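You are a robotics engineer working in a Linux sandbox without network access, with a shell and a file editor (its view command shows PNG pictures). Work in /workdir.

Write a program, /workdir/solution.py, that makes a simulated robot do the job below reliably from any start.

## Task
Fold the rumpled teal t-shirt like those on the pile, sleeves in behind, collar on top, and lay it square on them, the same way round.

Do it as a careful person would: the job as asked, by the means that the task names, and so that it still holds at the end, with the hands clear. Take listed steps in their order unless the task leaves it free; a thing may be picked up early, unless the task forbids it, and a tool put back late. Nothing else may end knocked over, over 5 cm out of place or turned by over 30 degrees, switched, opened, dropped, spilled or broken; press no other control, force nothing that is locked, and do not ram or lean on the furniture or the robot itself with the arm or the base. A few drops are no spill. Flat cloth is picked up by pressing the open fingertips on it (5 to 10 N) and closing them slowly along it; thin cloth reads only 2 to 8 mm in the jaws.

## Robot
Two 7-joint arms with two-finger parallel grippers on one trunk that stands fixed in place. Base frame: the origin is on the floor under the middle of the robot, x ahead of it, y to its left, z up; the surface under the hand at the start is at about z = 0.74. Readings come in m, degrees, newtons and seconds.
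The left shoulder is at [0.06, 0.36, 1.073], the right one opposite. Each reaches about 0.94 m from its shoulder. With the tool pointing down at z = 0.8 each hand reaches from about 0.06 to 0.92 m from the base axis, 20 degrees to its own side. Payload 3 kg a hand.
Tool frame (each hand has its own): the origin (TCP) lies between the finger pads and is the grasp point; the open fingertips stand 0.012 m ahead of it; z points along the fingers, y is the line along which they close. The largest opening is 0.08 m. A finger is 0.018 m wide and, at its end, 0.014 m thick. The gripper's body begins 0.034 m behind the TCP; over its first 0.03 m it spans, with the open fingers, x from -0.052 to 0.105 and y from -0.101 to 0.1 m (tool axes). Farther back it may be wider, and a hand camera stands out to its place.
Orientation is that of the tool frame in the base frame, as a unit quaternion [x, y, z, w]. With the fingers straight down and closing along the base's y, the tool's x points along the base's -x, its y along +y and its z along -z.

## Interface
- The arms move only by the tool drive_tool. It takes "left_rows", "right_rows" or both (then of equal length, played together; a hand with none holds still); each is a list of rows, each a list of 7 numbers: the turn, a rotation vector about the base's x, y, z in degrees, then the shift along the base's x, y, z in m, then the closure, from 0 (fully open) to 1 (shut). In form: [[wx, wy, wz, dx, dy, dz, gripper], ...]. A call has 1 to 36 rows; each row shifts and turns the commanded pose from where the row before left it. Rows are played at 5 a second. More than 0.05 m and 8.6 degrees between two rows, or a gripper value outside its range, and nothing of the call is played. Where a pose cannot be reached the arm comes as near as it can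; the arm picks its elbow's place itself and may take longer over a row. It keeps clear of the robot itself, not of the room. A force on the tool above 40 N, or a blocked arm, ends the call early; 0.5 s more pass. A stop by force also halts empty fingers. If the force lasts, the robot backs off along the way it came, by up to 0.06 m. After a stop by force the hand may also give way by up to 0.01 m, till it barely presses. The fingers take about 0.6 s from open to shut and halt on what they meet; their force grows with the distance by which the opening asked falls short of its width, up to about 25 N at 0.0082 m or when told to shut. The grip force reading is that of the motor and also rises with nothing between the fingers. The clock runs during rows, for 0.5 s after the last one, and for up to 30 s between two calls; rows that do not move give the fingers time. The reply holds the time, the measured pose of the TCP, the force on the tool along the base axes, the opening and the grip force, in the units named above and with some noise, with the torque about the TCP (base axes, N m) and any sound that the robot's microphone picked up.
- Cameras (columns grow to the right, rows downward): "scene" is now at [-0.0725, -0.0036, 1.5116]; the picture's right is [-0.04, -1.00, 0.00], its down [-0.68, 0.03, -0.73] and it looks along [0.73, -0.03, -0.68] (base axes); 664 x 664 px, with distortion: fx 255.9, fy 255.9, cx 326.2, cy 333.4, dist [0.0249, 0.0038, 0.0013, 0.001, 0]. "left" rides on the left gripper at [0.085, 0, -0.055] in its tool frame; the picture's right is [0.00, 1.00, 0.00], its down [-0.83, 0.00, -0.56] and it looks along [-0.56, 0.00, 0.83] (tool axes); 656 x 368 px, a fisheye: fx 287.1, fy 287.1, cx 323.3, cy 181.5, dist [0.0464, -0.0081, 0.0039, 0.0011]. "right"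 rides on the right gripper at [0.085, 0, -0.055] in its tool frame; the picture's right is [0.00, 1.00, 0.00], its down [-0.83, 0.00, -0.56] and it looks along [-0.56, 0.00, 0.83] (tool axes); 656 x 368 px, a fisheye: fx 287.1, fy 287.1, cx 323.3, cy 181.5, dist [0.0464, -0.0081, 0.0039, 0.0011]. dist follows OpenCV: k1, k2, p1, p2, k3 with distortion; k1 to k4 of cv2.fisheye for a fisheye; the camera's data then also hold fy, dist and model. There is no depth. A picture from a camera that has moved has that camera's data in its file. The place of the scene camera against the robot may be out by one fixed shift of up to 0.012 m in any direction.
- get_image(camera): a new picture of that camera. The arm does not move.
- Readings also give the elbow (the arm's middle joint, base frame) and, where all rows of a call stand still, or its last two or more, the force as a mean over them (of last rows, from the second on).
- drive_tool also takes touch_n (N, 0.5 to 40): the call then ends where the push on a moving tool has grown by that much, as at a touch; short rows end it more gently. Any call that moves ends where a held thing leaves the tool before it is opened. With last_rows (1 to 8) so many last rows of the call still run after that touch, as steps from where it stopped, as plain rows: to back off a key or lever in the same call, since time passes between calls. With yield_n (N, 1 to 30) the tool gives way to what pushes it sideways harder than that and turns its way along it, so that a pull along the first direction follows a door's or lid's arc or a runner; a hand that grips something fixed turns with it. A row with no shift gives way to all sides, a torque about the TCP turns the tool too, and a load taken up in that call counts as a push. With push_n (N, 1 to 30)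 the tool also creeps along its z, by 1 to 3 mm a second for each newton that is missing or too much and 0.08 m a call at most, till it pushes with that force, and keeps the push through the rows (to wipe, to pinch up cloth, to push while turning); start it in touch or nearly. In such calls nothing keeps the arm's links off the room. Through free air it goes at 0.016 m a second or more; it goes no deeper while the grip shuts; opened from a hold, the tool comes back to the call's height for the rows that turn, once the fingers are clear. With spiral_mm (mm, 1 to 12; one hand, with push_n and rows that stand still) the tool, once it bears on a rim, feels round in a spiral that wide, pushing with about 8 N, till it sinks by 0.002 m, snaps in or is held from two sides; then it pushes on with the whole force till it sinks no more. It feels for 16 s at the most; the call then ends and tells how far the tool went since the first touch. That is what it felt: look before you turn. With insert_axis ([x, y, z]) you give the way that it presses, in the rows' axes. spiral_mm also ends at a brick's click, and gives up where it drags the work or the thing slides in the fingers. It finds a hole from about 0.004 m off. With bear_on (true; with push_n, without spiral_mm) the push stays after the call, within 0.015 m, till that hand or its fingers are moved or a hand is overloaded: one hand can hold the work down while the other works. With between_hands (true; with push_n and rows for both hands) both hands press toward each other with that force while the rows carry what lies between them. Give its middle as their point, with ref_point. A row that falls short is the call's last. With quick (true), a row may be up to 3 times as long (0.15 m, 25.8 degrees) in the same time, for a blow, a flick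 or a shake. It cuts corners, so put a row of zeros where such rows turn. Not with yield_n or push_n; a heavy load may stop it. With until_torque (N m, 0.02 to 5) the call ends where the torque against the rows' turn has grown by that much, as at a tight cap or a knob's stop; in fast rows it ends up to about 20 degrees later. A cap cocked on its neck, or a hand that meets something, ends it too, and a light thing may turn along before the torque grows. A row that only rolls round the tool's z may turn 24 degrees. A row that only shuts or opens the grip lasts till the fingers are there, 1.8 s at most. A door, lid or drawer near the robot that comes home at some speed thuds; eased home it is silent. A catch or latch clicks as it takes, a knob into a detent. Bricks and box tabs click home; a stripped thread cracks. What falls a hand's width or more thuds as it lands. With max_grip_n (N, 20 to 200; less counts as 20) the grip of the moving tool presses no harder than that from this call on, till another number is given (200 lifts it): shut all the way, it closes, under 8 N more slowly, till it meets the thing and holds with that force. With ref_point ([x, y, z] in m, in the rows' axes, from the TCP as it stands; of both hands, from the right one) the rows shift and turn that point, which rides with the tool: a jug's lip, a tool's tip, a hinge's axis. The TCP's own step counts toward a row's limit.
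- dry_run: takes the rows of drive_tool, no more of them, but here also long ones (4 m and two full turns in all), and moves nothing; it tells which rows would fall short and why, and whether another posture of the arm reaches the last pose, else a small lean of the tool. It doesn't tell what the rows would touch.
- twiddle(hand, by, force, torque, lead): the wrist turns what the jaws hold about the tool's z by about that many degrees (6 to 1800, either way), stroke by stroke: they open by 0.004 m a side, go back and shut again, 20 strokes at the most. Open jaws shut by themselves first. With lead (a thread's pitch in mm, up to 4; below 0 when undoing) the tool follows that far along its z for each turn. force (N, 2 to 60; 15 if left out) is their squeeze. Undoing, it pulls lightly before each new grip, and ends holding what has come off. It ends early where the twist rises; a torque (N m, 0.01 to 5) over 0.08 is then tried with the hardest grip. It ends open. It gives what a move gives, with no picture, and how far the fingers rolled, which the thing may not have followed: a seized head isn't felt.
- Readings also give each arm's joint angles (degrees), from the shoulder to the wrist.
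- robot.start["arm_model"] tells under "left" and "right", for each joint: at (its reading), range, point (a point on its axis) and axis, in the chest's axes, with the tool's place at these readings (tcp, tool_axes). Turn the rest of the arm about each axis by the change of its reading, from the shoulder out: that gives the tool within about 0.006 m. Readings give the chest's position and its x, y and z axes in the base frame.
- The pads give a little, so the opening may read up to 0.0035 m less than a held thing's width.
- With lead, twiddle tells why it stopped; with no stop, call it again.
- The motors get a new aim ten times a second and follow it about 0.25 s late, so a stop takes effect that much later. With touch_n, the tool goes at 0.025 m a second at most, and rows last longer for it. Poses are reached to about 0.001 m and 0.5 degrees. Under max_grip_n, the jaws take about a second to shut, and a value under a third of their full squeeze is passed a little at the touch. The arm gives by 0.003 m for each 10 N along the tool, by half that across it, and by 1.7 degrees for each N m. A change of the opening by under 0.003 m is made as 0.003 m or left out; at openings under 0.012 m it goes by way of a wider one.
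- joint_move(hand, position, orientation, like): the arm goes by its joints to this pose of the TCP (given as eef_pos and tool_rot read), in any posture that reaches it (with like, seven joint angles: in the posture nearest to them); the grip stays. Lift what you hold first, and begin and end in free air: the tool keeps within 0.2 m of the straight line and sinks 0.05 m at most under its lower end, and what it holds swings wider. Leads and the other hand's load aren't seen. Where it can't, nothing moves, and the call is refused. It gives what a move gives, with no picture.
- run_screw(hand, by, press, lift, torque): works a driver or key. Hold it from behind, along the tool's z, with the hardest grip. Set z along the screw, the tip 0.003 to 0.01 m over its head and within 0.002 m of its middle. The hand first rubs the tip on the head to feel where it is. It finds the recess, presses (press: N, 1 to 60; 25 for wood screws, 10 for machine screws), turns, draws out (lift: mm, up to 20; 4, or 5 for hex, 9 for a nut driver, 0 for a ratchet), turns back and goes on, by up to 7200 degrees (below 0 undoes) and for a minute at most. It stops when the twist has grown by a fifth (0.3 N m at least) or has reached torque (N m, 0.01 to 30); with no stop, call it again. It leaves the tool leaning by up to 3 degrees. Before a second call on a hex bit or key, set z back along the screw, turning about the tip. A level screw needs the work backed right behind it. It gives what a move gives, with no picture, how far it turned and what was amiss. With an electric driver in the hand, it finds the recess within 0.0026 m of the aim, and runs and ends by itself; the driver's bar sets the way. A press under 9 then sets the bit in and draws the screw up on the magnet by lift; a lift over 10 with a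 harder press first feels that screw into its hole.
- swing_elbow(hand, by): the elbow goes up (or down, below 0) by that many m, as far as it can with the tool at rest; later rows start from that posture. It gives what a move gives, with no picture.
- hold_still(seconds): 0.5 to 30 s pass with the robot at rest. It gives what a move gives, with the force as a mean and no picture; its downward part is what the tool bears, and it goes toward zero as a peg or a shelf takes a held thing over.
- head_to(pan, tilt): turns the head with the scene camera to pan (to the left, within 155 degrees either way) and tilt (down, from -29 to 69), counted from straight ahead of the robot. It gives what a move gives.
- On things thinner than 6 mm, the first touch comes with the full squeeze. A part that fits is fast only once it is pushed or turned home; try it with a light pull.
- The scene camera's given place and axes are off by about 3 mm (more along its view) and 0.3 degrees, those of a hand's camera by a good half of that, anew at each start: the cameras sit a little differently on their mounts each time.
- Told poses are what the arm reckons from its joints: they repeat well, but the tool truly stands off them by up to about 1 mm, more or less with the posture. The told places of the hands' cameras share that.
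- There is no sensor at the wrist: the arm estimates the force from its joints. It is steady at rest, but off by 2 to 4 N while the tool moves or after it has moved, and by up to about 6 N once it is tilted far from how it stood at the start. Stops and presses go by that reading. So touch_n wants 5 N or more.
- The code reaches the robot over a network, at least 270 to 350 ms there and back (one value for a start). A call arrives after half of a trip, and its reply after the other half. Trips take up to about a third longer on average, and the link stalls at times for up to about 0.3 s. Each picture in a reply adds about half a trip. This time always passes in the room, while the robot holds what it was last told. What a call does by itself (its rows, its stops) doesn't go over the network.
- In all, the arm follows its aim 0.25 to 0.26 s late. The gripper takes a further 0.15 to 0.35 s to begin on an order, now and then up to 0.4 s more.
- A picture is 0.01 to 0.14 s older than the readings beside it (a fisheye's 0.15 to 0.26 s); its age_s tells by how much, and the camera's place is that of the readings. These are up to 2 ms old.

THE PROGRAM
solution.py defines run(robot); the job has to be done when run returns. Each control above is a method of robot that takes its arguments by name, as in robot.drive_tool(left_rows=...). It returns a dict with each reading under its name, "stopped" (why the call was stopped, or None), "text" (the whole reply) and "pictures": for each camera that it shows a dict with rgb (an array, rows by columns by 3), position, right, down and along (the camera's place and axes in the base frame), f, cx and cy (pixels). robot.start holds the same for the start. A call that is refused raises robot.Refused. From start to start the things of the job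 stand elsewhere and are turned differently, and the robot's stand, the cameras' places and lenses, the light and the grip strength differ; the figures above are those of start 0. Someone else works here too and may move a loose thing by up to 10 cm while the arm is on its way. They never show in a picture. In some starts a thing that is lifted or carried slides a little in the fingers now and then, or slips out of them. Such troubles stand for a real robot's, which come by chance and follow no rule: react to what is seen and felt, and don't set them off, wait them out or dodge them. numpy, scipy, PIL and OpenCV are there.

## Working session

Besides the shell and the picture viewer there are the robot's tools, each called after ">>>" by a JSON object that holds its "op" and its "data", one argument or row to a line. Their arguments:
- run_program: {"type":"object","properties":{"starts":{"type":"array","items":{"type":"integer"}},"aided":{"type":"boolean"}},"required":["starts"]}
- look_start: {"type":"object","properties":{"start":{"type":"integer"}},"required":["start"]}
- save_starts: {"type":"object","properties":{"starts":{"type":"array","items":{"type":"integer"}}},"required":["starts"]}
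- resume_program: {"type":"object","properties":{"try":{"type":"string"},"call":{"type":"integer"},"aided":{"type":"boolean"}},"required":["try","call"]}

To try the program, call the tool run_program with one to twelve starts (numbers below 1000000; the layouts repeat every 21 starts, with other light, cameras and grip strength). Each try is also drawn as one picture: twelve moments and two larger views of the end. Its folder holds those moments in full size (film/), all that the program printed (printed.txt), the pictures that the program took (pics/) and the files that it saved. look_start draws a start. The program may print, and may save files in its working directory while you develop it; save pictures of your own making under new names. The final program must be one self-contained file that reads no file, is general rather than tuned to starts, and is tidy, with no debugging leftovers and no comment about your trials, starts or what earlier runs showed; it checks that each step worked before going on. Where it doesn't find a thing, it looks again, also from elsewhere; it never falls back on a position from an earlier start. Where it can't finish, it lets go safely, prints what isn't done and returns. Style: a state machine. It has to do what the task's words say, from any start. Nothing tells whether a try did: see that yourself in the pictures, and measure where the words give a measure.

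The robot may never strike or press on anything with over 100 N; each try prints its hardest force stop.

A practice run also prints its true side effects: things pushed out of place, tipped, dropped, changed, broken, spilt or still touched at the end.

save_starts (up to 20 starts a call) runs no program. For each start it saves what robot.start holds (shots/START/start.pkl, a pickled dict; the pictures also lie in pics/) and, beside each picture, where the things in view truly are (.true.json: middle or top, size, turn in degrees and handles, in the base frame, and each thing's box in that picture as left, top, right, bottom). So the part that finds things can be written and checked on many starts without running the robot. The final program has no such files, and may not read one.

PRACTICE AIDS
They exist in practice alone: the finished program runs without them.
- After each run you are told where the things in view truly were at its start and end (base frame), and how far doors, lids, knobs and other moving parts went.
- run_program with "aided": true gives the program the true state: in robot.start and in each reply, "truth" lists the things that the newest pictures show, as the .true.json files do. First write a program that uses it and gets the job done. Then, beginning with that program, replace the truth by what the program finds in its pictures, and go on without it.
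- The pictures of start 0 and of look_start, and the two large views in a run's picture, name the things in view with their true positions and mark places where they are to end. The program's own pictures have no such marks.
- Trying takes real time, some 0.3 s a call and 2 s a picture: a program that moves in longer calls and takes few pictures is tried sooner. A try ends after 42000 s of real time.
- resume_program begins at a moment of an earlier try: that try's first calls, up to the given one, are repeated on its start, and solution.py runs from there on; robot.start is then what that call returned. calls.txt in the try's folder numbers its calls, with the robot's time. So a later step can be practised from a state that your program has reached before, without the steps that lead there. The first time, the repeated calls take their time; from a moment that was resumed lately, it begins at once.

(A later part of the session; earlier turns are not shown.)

```bash
cd /workdir/dev; cat src/z_dev.py lanes.py vary.py; echo ------; cat e8.py; echo -----; cat fake2.py
```

```text
# ======================= dev hooks
import json, time, traceback
LOG = open('log.txt', 'w')
def fmt(x):
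    if isinstance(x, (float, np.floating)): return '%.4g' % x
    if isinstance(x, np.ndarray): return str(np.round(x, 3).tolist()).replace(' ', '')
    if isinstance(x, (list, tuple)): return '(' + ' '.join(map(fmt, x)) + ')'
    return str(x)
def log(*a): print(*map(fmt, a), file=LOG, flush=True)
class Proxy:
    def __init__(s, r):
        s.r = r; s.start = r.start; s.Refused = r.Refused; s.n = 0; s.t0 = time.time(); s.tag = ''; s.last = r.start
    def __getattr__(s, name):
        def call(**kw):
            R = getattr(s.r, name)(**kw); s.n += 1
            if name == 'get_image':
                t = R.get('truth') or []; t = t['things'] if isinstance(t, dict) else t
                c = kw['camera']; p = R['pictures'][c]; nm = 'p%03d_%s_%s' % (s.n, s.tag, c)
                cv2.imwrite(nm + '.png', np.ascontiguousarray(p['rgb'][..., ::-1]))
                json.dump({**{k: (v.tolist() if hasattr(v, 'tolist') else v) for k, v in p.items() if k != 'rgb'},
                           'truth': [o for o in t if 'shirt' in o['name']], 'hands': {h: list(map(float, s.last[h + '_eef_pos'])) for h in HANDS}}, open(nm + '.json', 'w'))
                log('   c%d pic %s' % (s.n, nm), [o['lies_open'] for o in t if 'lies_open' in o])
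            elif name == 'dry_run':
                if 'every row is in reach' not in R['text']: log('dry c%d' % s.n, R['text'][:220])
            elif 'time' in R:
                s.last = R
                log('   c%d t=%.1f r=%.0f' % (s.n, R['time'], time.time() - s.t0), ' '.join('%s%s F%s w%.1f' % (h[0], fmt(np.array(R[h + '_eef_pos'])), fmt(np.round(R[h + '_ft_force']).astype(int)), 1000 * R[h + '_grip_width']) for h in HANDS), 'q3 %.0f %.0f ey %.2f' % (R['left_joint angles'][2], R['right_joint angles'][2], R['left_elbow'][1]), name[:5] if name != 'drive_tool' else '',
                    'TOUCH' if 'changed by as much' in (R['stopped'] or '') else (R['stopped'] or '')[:200], R['text'].split('time:')[0][:250].replace('\n', ' ') if 'short' in R['text'] else '')
            return R
        return call
class DevJob(Job):
    def note(s, *w):
        log(*w)
        if w[0] == 'state': s.robot.tag = w[1] if w[1] != 'inspect' else s.stage.replace(' ', '')
        if w[0] in PICS:
            s.robot.tag = w[0]
            for c in PICS[w[0]]: s.picture(c)
    def choose(s):
        t = s.arms.reading['time']; nxt = super().choose()
        if nxt and nxt.__name__ in ('take_tip', 'take_side') and t > LOOSE_LIMIT: log('CAP'); return None
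        return nxt
LOOSE_LIMIT = 150
PICS = {'hang': ['scene'], 'halved': ['scene'], 'lifted': ['scene'], 'over': ['scene'], 'laid': ['scene']}
def run(robot):
    vary(lane(robot))
    try: DevJob(Proxy(robot)).run()
    except Exception: log(traceback.format_exc()); print('CRASH')
LANES={(0.51, 0.32, 1.01, 0.55, -0.14, 1.06): 0, (0.43, 0.31, 1.07, 0.5, -0.17, 1.0): 1, (0.59, 0.24, 1.08, 0.65, -0.24, 1.08): 2, (0.54, 0.36, 1.05, 0.51, -0.13, 1.03): 3, (0.45, 0.25, 1.03, 0.6, -0.12, 1.05): 4, (0.57, 0.37, 1.04, 0.55, -0.13, 1.02): 5, (0.5, 0.35, 1.05, 0.64, -0.11, 1.07): 6, (0.58, 0.26, 1.07, 0.57, -0.22, 1.05): 7, (0.64, 0.25, 1.02, 0.56, -0.23, 1.02): 8, (0.6, 0.34, 1.08, 0.53, -0.26, 1.09): 9, (0.49, 0.17, 1.08, 0.65, -0.22, 1.03): 10, (0.47, 0.24, 1.02, 0.66, -0.21, 1.05): 11, (0.47, 0.25, 1.05, 0.62, -0.14, 1.04): 12, (0.57, 0.26, 1.06, 0.62, -0.2, 1.0): 13, (0.47, 0.27, 1.04, 0.62, -0.23, 1.0): 14, (0.52, 0.23, 1.07, 0.59, -0.24, 1.03): 15, (0.48, 0.25, 1.1, 0.5, -0.18, 1.09): 16, (0.56, 0.21, 1.01, 0.53, -0.27, 1.08): 17, (0.49, 0.29, 1.04, 0.64, -0.13, 1.01): 18, (0.52, 0.39, 1.09, 0.52, -0.09, 1.0): 19, (0.51, 0.25, 1.08, 0.56, -0.15, 1.07): 20, (0.48, 0.21, 1.07, 0.59, -0.2, 1.08): 21, (0.5, 0.29, 1.03, 0.66, -0.22, 1.04): 22, (0.61, 0.34, 1.0, 0.57, -0.24, 1.04): 42}
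def lane(robot):
    v=np.array(list(robot.start['left_eef_pos'])+list(robot.start['right_eef_pos']))
    return min(LANES.items(),key=lambda kv:np.linalg.norm(np.array(kv[0])-v))[1]
def vary(k):
    G = globals()
    b = k in (1, 4, 5, 6, 9, 11)
    V = dict(TIME_LIMIT=235, SLACK_SPAN=(0.24, 0.2)[b], HEM_DIP=(0.02, 0.06)[b], HALF_ARCH=(0.07, 0.13)[k % 2], HALF_SWEEP=(0.01, 0.03)[k // 2 % 2],
             PACKET_OPENING=(0.05, 0.07, 0.035)[k % 3], PACKET_LEAN=(25, 10)[k in (2, 8, 3, 4, 10)])
    G.update(V); log('lane', k, V)
------

def truth(R):
    t = R.get('truth') or []; t = t['things'] if isinstance(t, dict) else t
    return [(o['centre'], o.get('yaw_deg', o.get('turn'))) for o in t if 'folded' in o['name']] or [list(o.keys()) for o in t[:1]]
def look(job, xy, tag):
    job.robot.tag = tag
    job.look_at_pile(np.array(xy))
    R = job.robot.get_image(camera='left'); log(tag, [o for o in (R['truth']['things'] if isinstance(R['truth'], dict) else R['truth']) if 'folded' in o['name']])
def test_pile(job, k):
    arms, pile = job.arms, job.pile
    home = pile.centre.copy()
    heap = [o for o in (job.robot.start['truth']['things'] if isinstance(job.robot.start['truth'], dict) else job.robot.start['truth']) if 'teal' in o['name']][0]
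    ymax = max(c[1] for c in heap['corners'])
    goal = np.array([0.70, max(0.16, ymax + 0.16)]); d = goal - home
    d[0] = max(d[0], 0.3 * d[1]); goal = home + d
    log('goal', home, goal)
    if k in (0, 5):
        p = pose(home - [0.02, 0], job.pile_top + 0.03, -90, (6, 0), WIDE_OPEN) if k == 0 else pose(home, job.pile_top + 0.03, -90, (0, 0), WIDE_OPEN)
        arms.arrange_elbows({'left': p}); arms.move({'left': changed(p, up=0.05)}, {'left': p})
        arms.play(arms.plan([{'left': changed(p, up=-0.03), 'step': 0.005}]), touch_n=8)
        p = arms.aim['left']
        arms.move({'left': changed(p, d), 'step': 0.02}, {'left': changed(p, d, up=0.05)})
    else:
        out = 8 if k % 2 else 0
        def at(c, gap, z): return reaching('left', c + (pile.width / 2 + gap) * pile.across, z, -90, (0, out), WIDE_OPEN)
        legs = [{'left': at(home, 0.025, 0.85)}, {'left': at(home, 0.025, 0.759), 'step': 0.025}, {'left': at(home, 0.008, 0.759), 'step': 0.01},
                {'left': at(goal, 0.008, 0.759), 'step': 0.02}, {'left': at(goal, 0.025, 0.759), 'step': 0.01}, {'left': at(goal, 0.025, 0.85)}]
        arms.elbow_limit['left'] -= 0.1
        arms.arrange_elbows(*legs)
        arms.elbow_limit['left'] += 0.1
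        log('lean', legs[1]['left'])
        arms.move(*legs[:2]); job.robot.tag = 'side'; job.picture('scene'); arms.move(*legs[2:4]); arms.move(*legs[4:])
    look(job, goal, 'fetched')
    def at(c, gap, z): return pose(c - (pile.width / 2 + gap) * pile.across, z, -90, 40 * pile.across, WIDE_OPEN)
    legs = [{'left': at(goal, 0.035, 0.86)}, {'left': at(goal, 0.035, 0.758), 'step': 0.025}, {'left': at(goal, 0.014, 0.758), 'step': 0.01},
            {'left': at(home, 0.014, 0.758), 'step': 0.02}, {'left': at(home, 0.035, 0.758), 'step': 0.01}, {'left': at(home, 0.035, 0.86)}]
    arms.arrange_elbows(*legs)
    arms.move(*legs[:2]); job.robot.tag = 'back'; job.picture('scene'); arms.move(*legs[2:4]); arms.move(*legs[4:])
    look(job, home, 'returned')
def test_inline(job, k):
    arms = job.arms
    far = HANDS[k % 2]; near = OTHER[far]; s = SIDE[far]; lean = (22, 35, 30)[k // 2 % 3]
    y = 0.07 if far == 'left' else 0.0
    x0 = job.near + 0.035; z = 0.84
    mid0 = np.array([x0 + 0.07, y]); mid1 = np.array([0.80, 0.15])
    def pair(mid, z, turn, splay, ahead=0):
        line = unit(s * turn)
        return {far: reaching(far, mid + 0.07 * line, z, -s * (180 - turn), -splay[0] * line + (ahead, 0), SIDE_OPENING),
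                near: reaching(near, mid - 0.07 * line, z, s * turn, splay[1] * line + (ahead, 0), SIDE_OPENING)}
    grip = pair(mid0, z, 0, (10, lean))
    log('grip', far, grip[far], grip[near], clearance(grip))
    arms.move({h: job.resting(h) for h in HANDS})
    legs = [grip, pair(mid0 + [0, 0.1 * s], 0.98, 20, (12, lean)), pair(mid0 + [0.03, 0.08], 1.03, 90, (22, 22)), pair(mid1, 1.04, 90, (22, 22), 25),
            pair(np.array([0.6, 0.15]), 0.84, 90, (22, 22), 20)]
    log('ready', job.get_ready(grip, legs[1:]))
    arms.move(raised(grip, 0.07), grip); job.robot.tag = 'inline'; job.picture('scene')
    log('joints', arms.reading['left_joint angles'], arms.reading['right_joint angles'])
    for leg in legs[1:]:
        arms.move(leg)
    job.picture('scene')
    arms.move({h: job.resting(h) for h in HANDS})
def run(robot):
    k = lane(robot); job = DevJob(Proxy(robot))
    job.survey()
    for test in (test_inline, test_pile):
        try: test(job, k)
        except Exception: log(traceback.format_exc()[-400:]); job.arms.play(job.arms.plan([raised(job.arms.aim, 0.1), {h: job.resting(h) for h in HANDS}]))
-----
"""kinematic stand-in with scripted silhouettes: crashes, row limits, reach, clearances"""
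import numpy; numpy.set_printoptions(suppress=True,linewidth=200)
import pickle,sys,numpy as np,os,json,glob,cv2,time
from scipy.spatial.transform import Rotation as Rot
sys.path.insert(0,'/workdir/dev')
from cam import load
from ik import Arm
ARM={h:Arm(h) for h in('left','right')}
SRC=sys.argv[1]
class Fake:
    class Refused(Exception): pass
    def __init__(s,k,ns):
        s.ns=ns; s.k=k
        s.start=pickle.load(open(f'/workdir/shots/{k}/start.pkl','rb')); s.st=dict(s.start); s.st['stopped']=None; s.st['text']='time:'
        s.first=load(glob.glob(f'/workdir/runs/005_start{k}/p01*.png')[0]); s.npic=0; s.rel={}; s.job=None; s.said=set(); s.gap={}; s.swings=[]
        s.yaw={h:0.0 for h in ('left','right')}
    def dry_run(s,**kw):
        s.st['time']+=.35; ok=True; ns=s.ns; Q={h:np.radians(s.st[h+'_joint angles']) for h in ARM}
        cur={h:[np.array(s.st[h+'_eef_pos']),Rot.from_quat(s.st[h+'_tool_rot'])] for h in ARM}
        for h in ARM:
            rows=kw.get(h+'_rows') or []; assert len(rows)<=36 and sum(np.linalg.norm(r[3:6]) for r in rows)<4 and sum(np.linalg.norm(r[:3]) for r in rows)<720
            for r in rows:
                cur[h][0]=cur[h][0]+r[3:6]; cur[h][1]=Rot.from_rotvec(r[:3],degrees=True)*cur[h][1]
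                Q[h]=ARM[h].step(Q[h],cur[h][0],cur[h][1].as_matrix(),it=8)
                if np.linalg.norm(ARM[h].fk(Q[h])[0]-cur[h][0])>0.004: ok=False
        return {'text':'every row is in reach' if ok else 'short','stopped':None}
    def joint_move(s,hand,position,orientation,like):
        q=ARM[hand].step(np.radians(like),np.array(position),Rot.from_quat(orientation).as_matrix(),it=30)
        s.st[hand+'_joint angles']=np.degrees(q).tolist(); s.st[hand+'_elbow']=ARM[hand].fk(q)[2][3].tolist(); s.st['time']+=2; s.swings.append((s.state,hand[0],round(np.degrees(q[2])))); s.st['stopped']=None
        return dict(s.st)
    def hold_still(s,seconds): s.st['time']+=seconds+.35; return dict(s.st)
    def get_image(s,camera):
        s.st['time']+=0.45; s.npic+=1
        if s.state=='survey':
            if s.st['left_eef_pos'][1]<0.3: return {'text':'','stopped':None,'pictures':{camera:s.first}}
            return {'text':'','stopped':None,'pictures':{camera:load(glob.glob(f'/workdir/runs/005_start{s.k}/p0[23]_tip_left.png')[0])}}
        if s.job.stage=='loose' and s.prev=='survey': return {'text':'','stopped':None,'pictures':{camera:s.first}}
        return {'text':'','stopped':None,'pictures':{camera:{**s.first,'fake':1,'cam':camera}}}
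    def warn(s,what,*a):
        key=(what,s.state,a[0])
        if key not in s.said: s.said.add(key); print('  ',s.k,s.state,what,*a)
    def drive_tool(s,**kw):
        ns=s.ns; J=s.job; cur={}
        for h in ('left','right'): cur[h]=[np.array(s.st[h+'_eef_pos']),Rot.from_quat(s.st[h+'_tool_rot'])]
        n=len(kw.get('left_rows') or kw['right_rows']); assert 1<=n<=36; stop=None
        for i in range(n):
            P={}
            for h in cur:
                rows=kw.get(h+'_rows')
                if rows:
                    assert len(rows)==n; r=rows[i]
                    assert np.linalg.norm(r[:3])<=8.6 and np.linalg.norm(r[3:6])<=0.05 and 0<=r[6]<=1,r
                    cur[h][0]=cur[h][0]+r[3:6]; cur[h][1]=Rot.from_rotvec(r[:3],degrees=True)*cur[h][1]
                    if s.st[h+'_grip_width']<0.005 and r[6]<0.99: s.rel[h]=cur[h][0][:2].copy()
                    s.st[h+'_grip_width']=max(0.004,0.08*(1-r[6]))
                p,R=cur[h]
                if 'touch_n' in kw and i==5 and p[2]>1: stop='the force changed by as much'
                if 'touch_n' in kw and p[2]<0.755 and rows: p[2]=0.755; stop='the force changed by as much'
                ax=R.apply([0,0,1]); lean=np.degrees(np.arccos(min(1,-ax[2])))*ax[:2]/max(1e-9,np.linalg.norm(ax[:2]))
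                yaw=ns['bearing']((ns['leaning'](lean).inv()*R).apply([-1,0,0])); s.yaw[h]+=ns['wrap'](yaw-s.yaw[h])
                P[h]=q=ns['pose'](p[:2],p[2],s.yaw[h],lean)
                if not rows: continue
                jq=ARM[h].step(np.radians(s.st[h+'_joint angles']),p,R.as_matrix()); s.st[h+'_joint angles']=np.degrees(jq).tolist(); x,_,JP,_=ARM[h].fk(jq); s.st[h+'_elbow']=JP[3].tolist()
                if np.linalg.norm(x-p)>0.006: s.warn('IK',h,np.round(q,3),np.round(np.degrees(jq)),round(np.linalg.norm(x-p),3))
                if h=='left' and J and J.pile is not None:
                    py=J.pile.centre[1]; hx=J.pile.centre[0]+0.011-0.373; e=JP[3]; seg=e+np.linspace(0,1,24)[:,None]*(JP[5]-e); near=seg[np.abs(seg[:,0]-hx)<0.03]
                    m=min(py+0.10-0.13-e[1], np.hypot(max(0,abs(e[0]-hx)-0.065),max(0,py+0.04-0.13-e[1]))+min(0,py+0.04-0.13-e[1])*(abs(e[0]-hx)<0.065), py+0.04-0.09-near[:,1].max(initial=-1))
                    if m<s.gap.get(s.state,(9,))[0]: s.gap[s.state]=(round(float(m),3),np.round(e[:2],2).tolist(),np.round(p,2).tolist(),round(np.degrees(jq[2])))
                sp=ns['stretch'](h,q)
                if sp>0.708: s.warn('REACH',h,round(sp,3),np.round(q,3))
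                if not -205<ns['SIDE'][h]*(q[3]-ns['heading'](h,q[:2]))<115: s.warn('YAW',h,np.round(q,3))
                body=p+R.apply([[x,y,z] for x,y in((.105,.03),(.105,-.03),(-.04,.1),(-.04,-.1),(.03,.1),(.03,-.1)) for z in (-.034,)]+[[x,y,-.2] for x,y in((.07,0),(-.07,0),(0,.07),(0,-.07))])
                if J and J.pile is not None:
                    if (body[body[:,0]>J.near-0.03][:,2]<0.743).any(): s.warn('TABLE',h,np.round(q,3),round(body[:,2].min(),3))
                    if ((body[:,0]<J.near+0.0)&(body[:,1]>J.pile.centre[1]+0.05)).any(): s.warn('DOOR',h,np.round(q,3))
                    if not J.clear_of_pile(q): s.warn('PILE',h,np.round(q,3))
            if ns['clearance'](P)<0.2: s.warn('CLOSE','',round(ns['clearance'](P),3),np.round(P['left'],2),np.round(P['right'],2))
            s.st['time']+=0.2
            if stop: break
        for h in cur: s.st[h+'_eef_pos']=cur[h][0].tolist(); s.st[h+'_tool_rot']=cur[h][1].as_quat().tolist()
        s.st['time']+=0.9; s.st['stopped']=stop
        return dict(s.st)
def scripted(f,ns):
    J=f.job; H=ns['HALF_SHIRT']; whole=np.vstack([H,H[::-1]*[-1,1]]); lo=ns['left_of']; tw=ns['towards']
    if f.state=='trail':
        a=J.arms.aim[J.lead][:2]; d=tw(a,np.array([J.near+0.06,J.middle-0.19*ns['SIDE'][J.lead]])); L=0.36 if J.trailed<1+f.k%2 else 0.46
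        return [np.array([a,a+d*L/2+lo(d)*.06,a+d*L,a+d*L/2-lo(d)*.06])]
    if f.prev=='spread':
        h='left' if f.k//2%2 else 'right'; a,b=f.rel[h],f.rel[ns['OTHER'][h]]
        A,B=np.array([.142,.42]),np.array([-.233,.122]); d=tw(A,B); loc=np.c_[(whole-A)@d,(whole-A)@lo(d)]
        e=tw(a,b); n=lo(e)*-np.sign(lo(e)[0]); out=[]
        for sg in (1,-1):
            Q=loc*[1,sg]; C=[]
            for p,q in zip(Q,np.roll(Q,-1,0)):
                if p[1]>=0: C.append(p)
                if p[1]*q[1]<0: C.append(p+(q-p)*p[1]/(p[1]-q[1]))
            C=np.array(C); out.append(a+C[:,:1]*e+C[:,1:]*n)
        return out
    if f.prev=='fold_far_side' or f.state=='fold_far_side':
        sl=J.sleeve_hand; e=ns['SIDE'][sl]; c=max(J.near+0.225,0.76); y=f.rel.get(sl,np.zeros(2))[1]+e*0.124
        w=whole.copy(); w[:,0]=np.minimum(w[:,0],0.0925)
        return [np.c_[c+w[:,0],y-e*w[:,1]]]
    e=J.collar_way; hy=f.hem=(f.rel['right' if e>0 else 'left'][1]-e*0.014) if f.prev=='fold_near_side' else f.hem; x=max(J.near+0.012,0.545)+0.0925
    w=whole.copy(); w[:,0]=np.clip(w[:,0],-0.0925,0.0925)
    if f.prev=='fold_in_half': w[:,1]=np.minimum(w[:,1],0.21)
    return [np.c_[x+w[:,0],hy+e*(0.434-w[:,1])]]
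os.makedirs('/tmp/fk',exist_ok=True); os.chdir('/tmp/fk')
for k in map(int,sys.argv[2:]):
    ns={}; exec(compile(open(SRC).read(),'solution.py','exec'),ns); f=Fake(k,ns); f.state=f.prev=None
    TV=ns['TopView']; init=TV.__init__
    def fake_init(self,picture,z):
        init(self,picture,z)
        if 'fake' not in picture or f.state in('verify','lay_on_pile'): return
        self.teal&=ns['GRID'][...,1]>f.job.left-0.01; m=np.zeros(self.teal.shape,np.uint8)
        for P in scripted(f,ns): cv2.fillPoly(m,[np.round(ns['to_cells'](P)[:,::-1]).astype(np.int32)],1)
        self.teal|=m>0; self.orange&=m==0
        if picture['cam']=='scene' and f.k%3==0 and f.flips==1: self.orange|=m>0
    TV.__init__=fake_init; f.flips=0
    DJ=ns['DevJob']; note=DJ.note
    def nt(s,*w):
        f.job=s
        if w[0]=='state':
            if f.state not in('inspect','choose'): f.prev=f.state
            f.state=w[1]; f.flips+=w[1]=='fold_far_side'
        note(s,*w)
    DJ.note=nt; t=time.process_time(); ns['run'](f); print(k,'time %.0f'%f.st['time'],'cpu %.1f'%(time.process_time()-t),f.state,f.swings,''.join('\n      %s %s'%(k,v) for k,v in f.gap.items() if v[0]<0.035))
    os.system(f'cp log.txt log{k}.txt')
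```

```bash
cd /workdir/dev; cat top.py; cat dig.sh; for k in 0 2 3 5 6; do echo "== $k"; ls ../runs/015_start$k | grep png | tr '\n' ' '; echo; done
```

```text
import sys,glob,re
from cam import *
# usage: top.py run cols size lane:call ...  : contrast-stretched top views of the mat
run=sys.argv[1]; cols=int(sys.argv[2]); size=int(sys.argv[3]); ims=[]
for a in sys.argv[4:]:
    k,pat=a.split(':')
    for f in sorted(glob.glob(f'/workdir/runs/{run}_start{k}/p[0-9]*.png')):
        n=os.path.basename(f)[:-4]
        if n.endswith('scene') or not (int(n[1:4])==int(pat) if pat.isdigit() else re.search(pat,n)): continue
        c=load(f); im=ortho(c,0.745,0.48,0.94,-0.28,0.36,0.001).astype(np.float32)
        r,g,b=np.moveaxis(im,-1,0); m=(r<0.7*np.minimum(g,b)-4)
        v=(g+b)/2; med=np.median(v[m]) if m.any() else 100
        s=np.clip(150+(v/med-1)*330,0,255)
        im[m]=np.stack([s*0.55,s,s],-1)[m]
        im=np.ascontiguousarray(grid(np.clip(im,0,255).astype(np.uint8),0.94,0.36,0.001))
        for o in c['truth']:
            if 'lies_open' in o:
                for key,v in o.items():
                    if isinstance(v,list) and v and isinstance(v[0],list) and len(v)==4 and 'own' in key:
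                        for i,p in enumerate(v): cv2.circle(im,(int((0.36-p[1])*1000),int((0.94-p[0])*1000)),4,(255,0,0) if i<2 else (255,0,255),-1)
        cv2.putText(im,f'{k} {n[:-5]}',(5,im.shape[0]-8),0,0.8,(255,255,0),2); ims.append(im)
save('/workdir/dev/o.png',tile(ims,cols,size)); print(len(ims))
# dig.sh run lanes...
r=$1; shift
for k in "$@"; do echo "== $k"; python3 - /workdir/runs/${r}_start$k/log.txt <<'P'
import sys,re
out=[];t='0';pic=''
for l in open(sys.argv[1]):
    l=l.rstrip()
    m=re.match(r'   c\d+ t=([\d.]+)',l)
    if m: t=m.group(1).split('.')[0]; continue
    if l.startswith('   c'): pic=l.split()[0][1:]; continue
    if re.match(r'state (choose|inspect|survey|trail)|lane|pile|hang|sides \(\)|try|lifted|over|laid|halved',l): continue
    if l.startswith('stage'): l='\n[p%s t%s] '%(pic,t)+l.split(' area')[0][6:]
    if l.startswith('sides'): l='S'
    l=l.replace('state ','>').replace('length ','L').replace('; the commanded pose is now the measured one','')
    l=re.sub(r" yaws \{'left': (\S+), 'right': (\S+)\} sleeve",r' \1 \2',l)
    out.append(l[:210])
print(' '.join(out))
P
done
== 0
film.png p002_survey_left.png p005_survey_left.png p007_loose_left.png p013_trail_right.png p021_trail_left.png p031_spread_left.png p039_hang_scene.png p041_hang_scene.png p044_loose_left.png p052_hang_scene.png p054_hang_scene.png p057_oneside_left.png p065_strip_left.png p072_halved_scene.png p075_packet_left.png p082_lifted_scene.png p084_over_scene.png p086_laid_scene.png p089_verify_left.png p091_verify_left.png 
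== 2
film.png p002_survey_left.png p005_survey_left.png p007_loose_left.png p014_trail_left.png p023_trail_right.png p033_spread_left.png p042_hang_scene.png p044_hang_scene.png p047_oneside_left.png p056_trail_right.png p064_trail_left.png p072_trail_right.png p082_trail_left.png p093_spread_left.png 
== 3
film.png p002_survey_left.png p004_survey_left.png p006_loose_left.png p012_trail_right.png p020_trail_left.png p031_spread_left.png p039_hang_scene.png p041_hang_scene.png p044_loose_left.png p051_trail_left.png p059_trail_right.png p070_spread_left.png 
== 5
film.png p002_survey_left.png p004_survey_left.png p006_loose_left.png p012_trail_right.png p020_trail_left.png p031_spread_left.png p039_hang_scene.png p041_hang_scene.png p044_loose_left.png p052_hang_scene.png p054_hang_scene.png p057_oneside_left.png p065_strip_left.png p071_halved_scene.png p074_packet_left.png p081_lifted_scene.png p083_over_scene.png p085_laid_scene.png p088_verify_left.png p090_verify_left.png 
== 6
film.png p002_survey_left.png p004_survey_left.png p006_loose_left.png p012_trail_right.png p020_trail_left.png p030_spread_left.png p038_hang_scene.png p040_hang_scene.png p043_loose_left.png p052_hang_scene.png p054_hang_scene.png p057_oneside_left.png p065_hang_scene.png p067_hang_scene.png p070_loose_left.png 
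```

```bash
cd /workdir/dev; python3 top.py 015 4 1800 5:31 5:44 5:57 5:65 5:74 0:31 0:44 0:57 2:33 2:47 3:31 3:44
```

```text
12
```

View /workdir/dev/o.png

```text
read_image /workdir/dev/o.png failed: ret.returncode=1, ret.stderr=b'convert: the picture is 10016x5400 pixels; each side may be at most 4096\n'
```

```bash
cd /workdir/dev; python3 top.py 015 4 350 5:31 5:44 5:57 5:65 5:74 0:31 0:44 0:57 2:33 2:47 3:31 3:44
```

```text
12
```

View /workdir/dev/o.png

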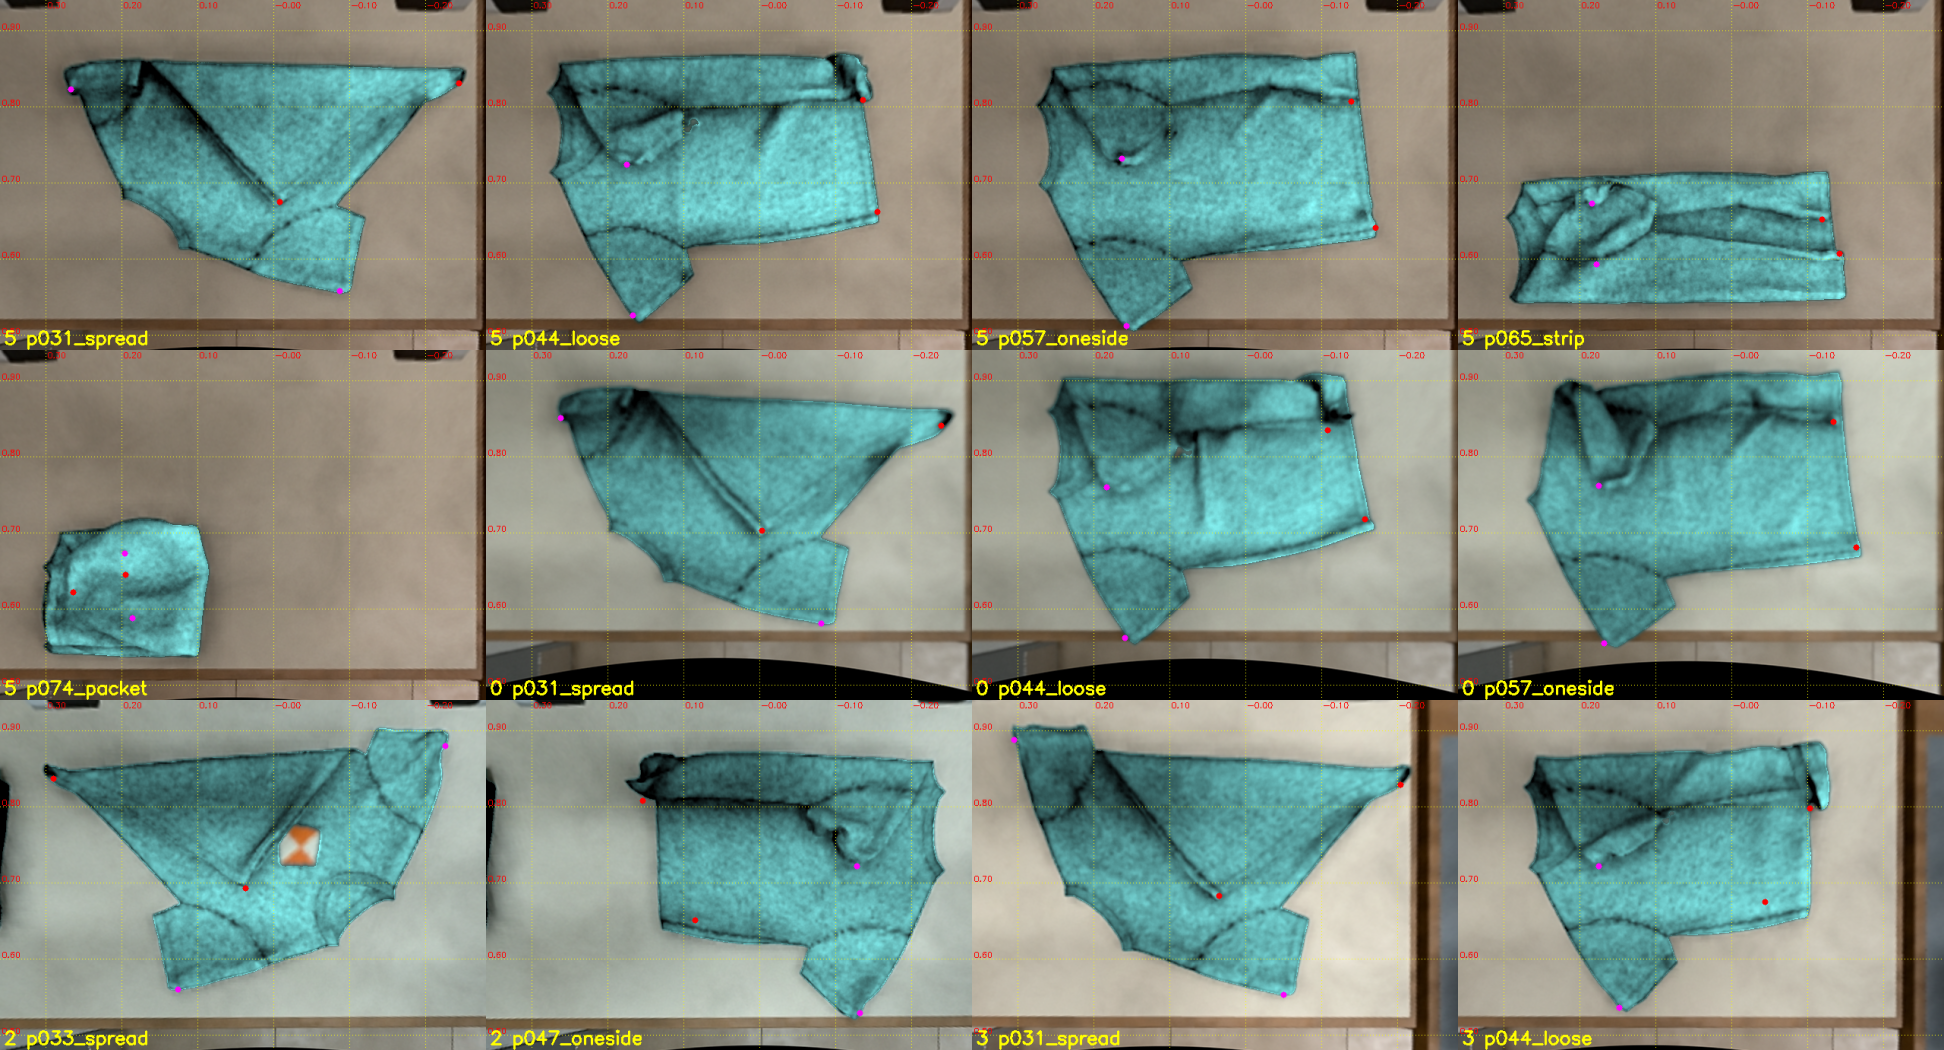

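```bash
cd /workdir/dev; cat sc.py; cat pile.py; python3 sc.py 015 3 130 370 170 400 2.2 5:81 5:83 5:85 0:82 0:84 0:86; cp o.png o1.png; python3 pile.py 015 5,0 verify 4 400
```

```text
import sys,glob,re
from cam import *
# sc.py run cols x0 x1 y0 y1 scale lane:call...
run=sys.argv[1]; cols=int(sys.argv[2]); x0,x1,y0,y1=map(int,sys.argv[3:7]); sc=float(sys.argv[7]); ims=[]
for a in sys.argv[8:]:
    k,n=a.split(':'); f=glob.glob(f'/workdir/runs/{run}_start{k}/p{int(n):03d}_*.png')[0]; c=load(f)
    im=np.ascontiguousarray(cv2.resize(c['rgb'][y0:y1,x0:x1],None,fx=sc,fy=sc,interpolation=cv2.INTER_CUBIC)).astype(np.float32)
    m=im[...,0]<0.6*im[...,1]; im[m]*=1.6; im=np.clip(im,0,255).astype(np.uint8)
    cv2.putText(im,a,(5,20),0,0.7,(255,0,0),2); ims.append(im)
save('o.png',tile(ims,cols))
import sys,glob,re
from cam import *
# usage: pile.py run lanes pattern cols size : top views round the pile
run=sys.argv[1]; lanes=sys.argv[2].split(','); pat=sys.argv[3]; cols=int(sys.argv[4]); size=int(sys.argv[5])
ims=[]
for k in lanes:
    L=open(f'/workdir/runs/{run}_start{k}/log.txt').read()
    m=re.search(r'pile \[([\d.]+),([\d.]+)\]',L); px,py=float(m[1]),float(m[2])
    for f in sorted(glob.glob(f'/workdir/runs/{run}_start{k}/p[0-9]*.png')):
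        n=os.path.basename(f)[:-4]
        if not re.search(pat,n): continue
        c=load(f); s=0.0007
        x1,y1=px+0.18,py+0.17
        im=np.ascontiguousarray(np.clip(ortho(c,0.79 if 'survey' not in n else 0.773,px-0.18,x1,py-0.17,y1,s)*1.0,0,255).astype(np.uint8))
        P=lambda x,y:(int((y1-y)/s),int((x1-x)/s))
        cv2.rectangle(im,P(px+0.1145,py+0.0905),P(px-0.1145,py-0.0905),(255,255,0),1)
        cv2.putText(im,f'{k} {n}',(5,im.shape[0]-10),0,0.7,(255,255,255),2); ims.append(im)
save('/workdir/dev/o.png',tile(ims,cols,size)); print(len(ims))
4
```

View /workdir/dev/o1.png

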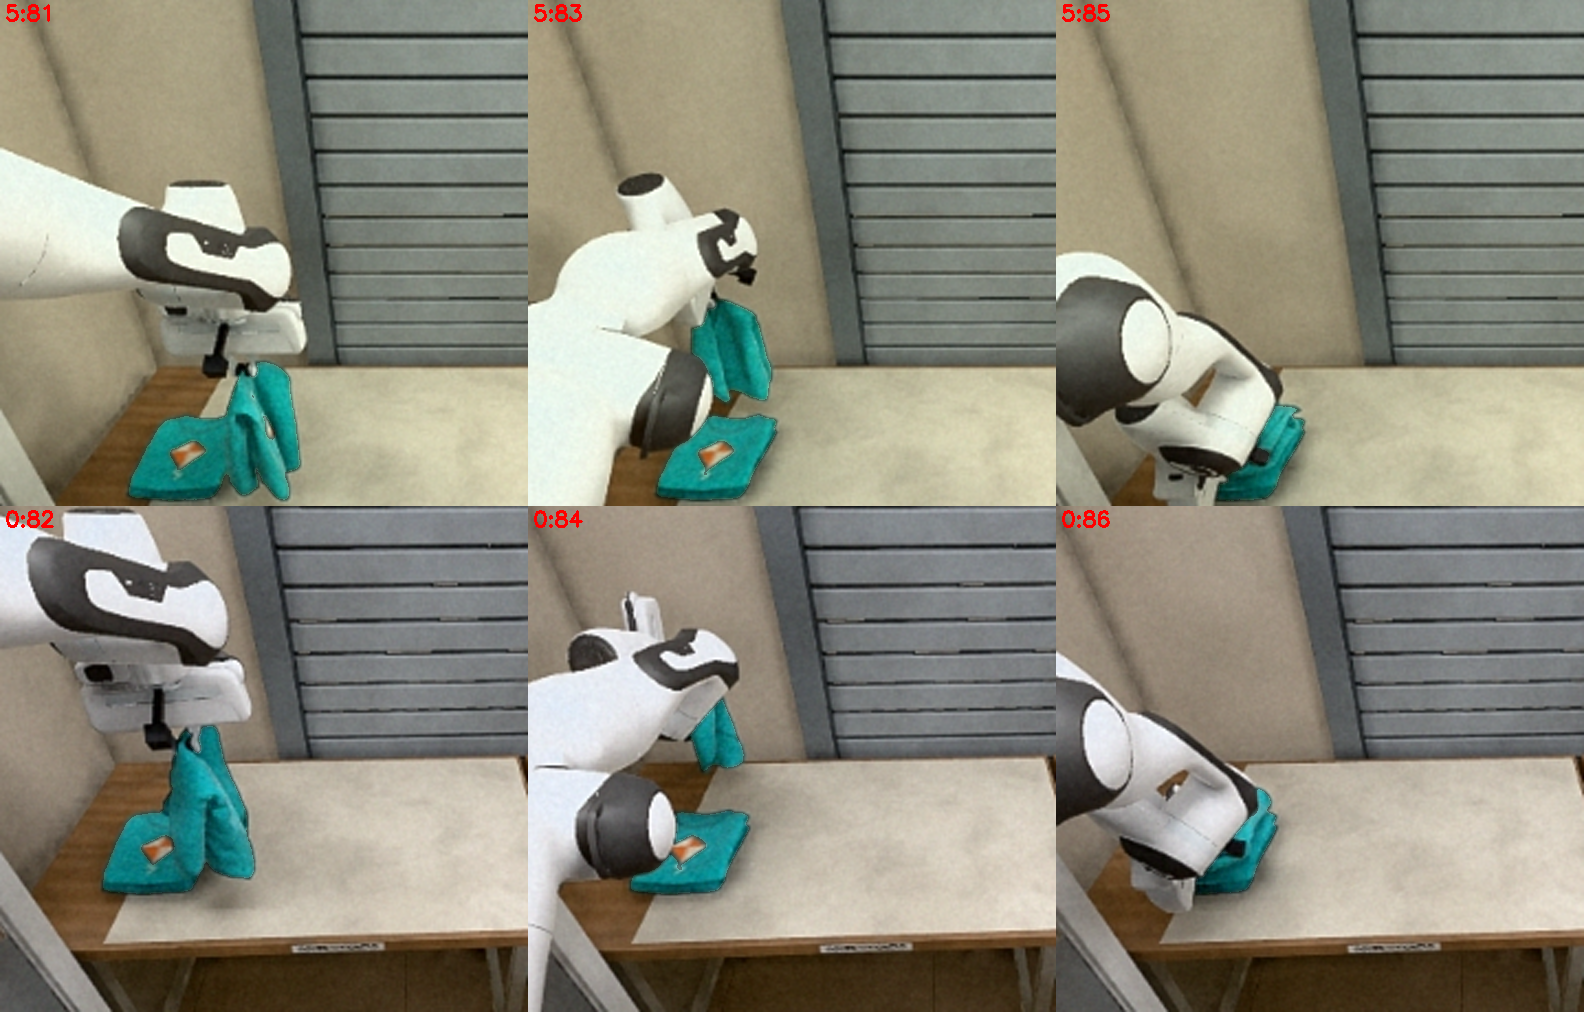

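View /workdir/dev/o.png

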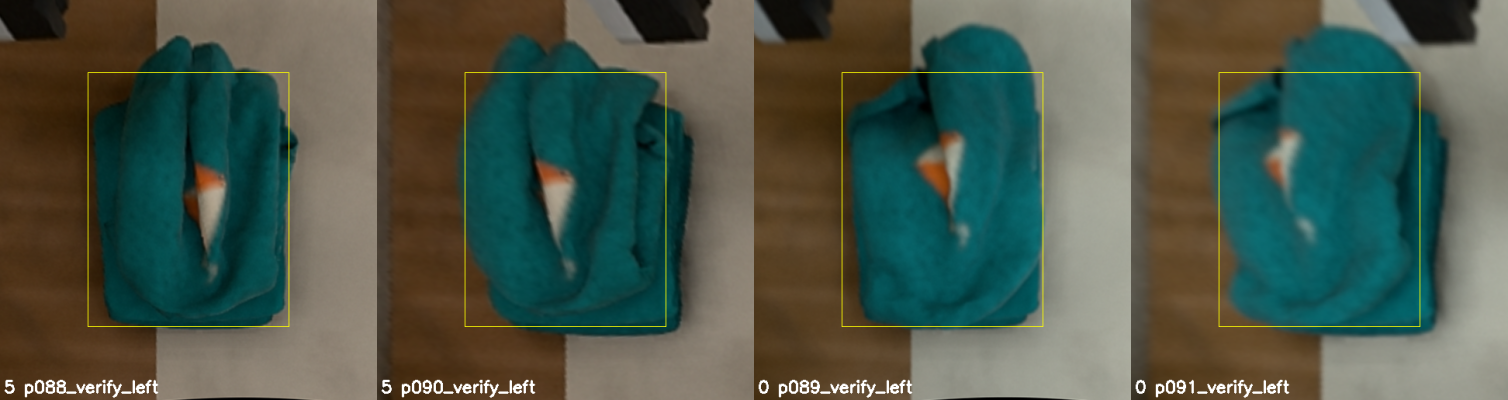

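```bash
cd /workdir/runs; grep -h "^pile" 015_start*/log.txt | cut -c1-150; for k in 0 1 2 3 4 5 6 8 9 10 11; do echo "== $k"; grep -E "^(try|face|one side|strip|packet|left held|right held|span|half)" 015_start$k/log.txt | cut -c1-200; done
```

```text
pile [0.796,0.485] 1.737 [0.174,0.187] 0.2283 print [0.779,0.488] 0.7744 mat [0.57,-0.276]
pile [0.747,0.537] 1.761 [0.174,0.186] 0.2277 print [0.728,0.54] 0.7726 mat [0.522,-0.222]
pile [0.795,0.436] 1.955 [0.175,0.187] 0.2281 print [0.777,0.439] 0.7731 mat [0.57,-0.324]
pile [0.796,0.439] 1.727 [0.174,0.188] 0.2288 print [0.778,0.442] 0.7751 mat [0.572,-0.32]
pile [0.747,0.438] 2.377 [0.176,0.188] 0.229 print [0.729,0.442] 0.7738 mat [0.524,-0.324]
pile [0.748,0.538] 2.167 [0.174,0.187] 0.2291 print [0.73,0.541] 0.775 mat [0.524,-0.222]
pile [0.749,0.538] 2.013 [0.174,0.188] 0.2276 print [0.732,0.54] 0.7714 mat [0.524,-0.224]
pile [0.745,0.488] 1.872 [0.174,0.187] 0.2273 print [0.727,0.491] 0.7754 mat [0.52,-0.274]
pile [0.793,0.534] 1.822 [0.174,0.187] 0.2271 print [0.776,0.537] 0.7754 mat [0.568,-0.228]
pile [0.797,0.438] 2.129 [0.174,0.187] 0.2288 print [0.779,0.44] 0.7721 mat [0.572,-0.322]
pile [0.748,0.438] 2.074 [0.174,0.187] 0.229 print [0.731,0.44] 0.7713 mat [0.522,-0.324]
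pile [0.748,0.438] 2.05 [0.176,0.188] 0.2297 print [0.729,0.441] 0.7747 mat [0.522,-0.326]
== 0
span 0.4584 0.5284
try -4.214 left [0.597,-0.083,0.755,-47.435,12.852,-13.994,0.035] [0.848,-0.233,0.755,-47.435,6.764,-7.365,0.035] 0.2237
face up True yaws {'left': -90, 'right': -70} sleeve left
try -73.83 left [0.574,0.146,0.755,-77.687,0.0,-0.0,0.035] [0.716,-0.15,0.755,102.313,-0.0,0.0,0.035] 0.325
face up False yaws {'left': -90, 'right': 90} sleeve left
one side misfit 0.004775 crease [0.099,0.097] wavy 0.006715 hem [0.149,0.438] cuff [0.245,0.111] origin [0.788,0.28] -85.75
left held [0.326,0.113] flap 0.1365
right held [0.234,0.424] flap 0.05235
try [0.57,0.152,0.755,-83.46,0.0,-0.0,0.035] [0.683,-0.152,0.755,96.54,-0.0,0.0,0.035] 0.3236
strip centre [0.665,0.081] 90.67 widths [0.168,0.17] length 0.4257 wavy 0.01114 skew -9.538 notch 0.02263
half [0.667,-0.118,0.755,0.666,0.0,0.0,0.035] [0.663,0.274,0.785,0.666,0.325,-27.998,0.0]
packet centre [0.662,0.201] 98.3 widths [0.185,0.157] length 0.2374 wavy 0.0354 skew 11.4 fill 0.8695
== 1
span 0.4515 0.5215
try 9.889 right [0.842,0.266,0.755,44.496,7.133,7.009,0.035] [0.58,0.128,0.755,44.496,13.553,13.316,0.035] 0.2029
face up False yaws {'left': 70, 'right': 90} sleeve right
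one side misfit 0.006574 crease [0.076,0.086] wavy 0.005521 hem [0.114,0.424] cuff [0.243,0.121] origin [0.792,-0.18] 92.5
right held [0.303,0.112] flap 0.1141
left held [0.193,0.4] flap 0.01149
try [0.668,0.22,0.755,-97.974,-0.0,-0.0,0.035] [0.562,-0.07,0.755,82.026,0.0,0.0,0.035] 0.306
strip centre [0.624,0.012] -86.99 widths [0.193,0.172] length 0.3908 wavy 0.03722 skew 12.35 notch 0.01419
half [0.615,0.193,0.755,3.006,0.0,0.0,0.035] [0.632,-0.131,0.785,3.006,9.157,18.845,0.0]
packet centre [0.632,-0.054] -96.68 widths [0.193,0.172] length 0.2577 wavy 0.02827 skew -0.804 fill 0.9054
== 2
span 0.4675 0.5285
try 12.87 right [0.841,0.284,0.755,60.705,4.893,8.721,0.035] [0.575,0.123,0.755,45.705,13.269,13.599,0.035] 0.2174
face up False yaws {'left': 70, 'right': 90} sleeve right
span 0.4184 0.4884
== 3
span 0.4428 0.5128
try -3.295 left [0.57,-0.048,0.755,-42.915,13.915,-12.937,0.035] [0.84,-0.197,0.755,-42.915,7.324,-6.809,0.035] 0.2359
face up True yaws {'left': -90, 'right': -70} sleeve left
span 0.4334 0.4839
== 4
span 0.4576 0.5276
try 16.25 right [0.847,0.282,0.755,44.466,7.137,7.005,0.035] [0.591,0.147,0.755,44.466,13.56,13.309,0.035] 0.1935
face up False yaws {'left': 70, 'right': 90} sleeve right
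one side misfit 0.007624 crease [0.079,0.093] wavy 0.03411 hem [0.061,0.417] cuff [0.248,0.125] origin [0.792,-0.169] 91.75
try -69.41 right [0.725,0.227,0.755,-109.238,-0.0,-0.0,0.035] [0.558,-0.053,0.755,70.762,0.0,0.0,0.035] 0.3076
face up True yaws {'left': -90, 'right': 90} sleeve right
span 0.479 0.549
== 5
span 0.4652 0.5295
try -2.497 left [0.574,-0.085,0.755,-44.294,13.6,-13.268,0.035] [0.837,-0.231,0.755,-44.294,7.158,-6.983,0.035] 0.2218
face up True yaws {'left': -90, 'right': -70} sleeve left
try -74.51 left [0.537,0.158,0.755,-82.046,0.0,-0.0,0.035] [0.664,-0.138,0.755,97.954,-0.0,0.0,0.035] 0.3212
face up False yaws {'left': -90, 'right': 90} sleeve left
one side misfit 0.003793 crease [0.107,0.094] wavy 0.005644 hem [0.148,0.436] cuff [0.247,0.112] origin [0.747,0.276] -85.75
left held [0.334,0.124] flap 0.1443
right held [0.228,0.429] flap 0.04677
try [0.527,0.147,0.755,-82.876,0.0,-0.0,0.035] [0.643,-0.153,0.755,97.124,-0.0,0.0,0.035] 0.3223
strip centre [0.626,0.078] 90.83 widths [0.167,0.163] length 0.4286 wavy 0.004604 skew -10.81 notch 0.00968
half [0.629,-0.122,0.755,0.83,0.0,0.0,0.035] [0.623,0.278,0.785,0.83,0.406,-27.997,0.0]
packet centre [0.623,0.195] 91.61 widths [0.177,0.162] length 0.2104 wavy 0.007115 skew 3.957 fill 0.9357
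== 6
span 0.452 0.522
try 14.85 left [0.584,-0.069,0.755,-41.807,14.162,-12.666,0.035] [0.865,-0.211,0.755,-26.807,16.958,-8.569,0.035] 0.216
face up True yaws {'left': -90, 'right': -70} sleeve left
try -75.72 left [0.568,0.172,0.755,-84.489,0.0,-0.0,0.035] [0.674,-0.13,0.755,95.511,-0.0,0.0,0.035] 0.3197
face up False yaws {'left': -90, 'right': 90} sleeve left
one side misfit 0.004843 crease [0.087,0.094] wavy 0.03406 hem [0.156,0.434] cuff [0.243,0.109] origin [0.796,0.288] -88.25
try -77.09 left [0.574,0.172,0.755,-87.036,0.0,-0.0,0.035] [0.667,-0.135,0.755,92.964,-0.0,0.0,0.035] 0.3204
face up True yaws {'left': -90, 'right': 90} sleeve left
== 8
span 0.4517 0.5141
try -5.62 right [0.838,0.256,0.755,47.802,6.717,7.408,0.035] [0.586,0.101,0.755,47.802,12.762,14.076,0.035] 0.2223
face up False yaws {'left': 70, 'right': 90} sleeve right
one side misfit 0.007647 crease [0.087,0.079] wavy 0.03643 hem [0.07,0.364] cuff [0.25,0.121] origin [0.775,-0.216] 86
try -46.79 right [0.733,0.132,0.755,-118.488,-0.0,-0.0,0.035] [0.551,-0.08,0.755,61.512,0.0,0.0,0.035] 0.2596
face up True yaws {'left': -90, 'right': 90} sleeve right
== 9
span 0.4232 0.4932
try -9.195 right [0.833,0.25,0.755,-132.045,-0.0,-0.0,0.035] [0.583,0.103,0.755,47.955,12.725,14.11,0.035] 0.2372
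face up False yaws {'left': -90, 'right': 90} sleeve right
span 0.376 0.446
== 10
span 0.458 0.5095
try 18.38 right [0.855,0.256,0.755,42.973,13.902,12.951,0.035] [0.587,0.115,0.755,42.973,13.902,12.951,0.035] 0.1916
face up False yaws {'left': 70, 'right': 90} sleeve right
span 0.4567 0.5142
== 11
span 0.4432 0.5018
try 55.83 right [0.882,0.265,0.755,-33.236,15.892,-10.414,0.035] [0.606,0.125,0.755,41.764,7.459,6.661,0.035] 0.2187
face up False yaws {'left': -90, 'right': 90} sleeve right
one side misfit 0.006601 crease [0.091,0.12] wavy 0.007857 hem [0.087,0.432] cuff [0.249,0.118] origin [0.815,-0.211] 94
right held [0.326,0.09] flap 0.1359
left held [0.199,0.398] flap 0.01748
try [0.707,0.196,0.755,-101.411,-0.0,-0.0,0.035] [0.576,-0.11,0.755,78.589,0.0,0.0,0.035] 0.3286
strip centre [0.667,-0.009] -88.9 widths [0.171,0.175] length 0.4096 wavy 0.03231 skew 11.37 notch 0.01261
half [0.664,0.182,0.755,1.102,0.0,0.0,0.035] [0.671,-0.177,0.785,1.102,23.487,6.858,0.0]
packet centre [0.672,-0.084] -96.76 widths [0.107,0.201] length 0.2717 wavy 0.037 skew -17.33 fill 0.9705
```

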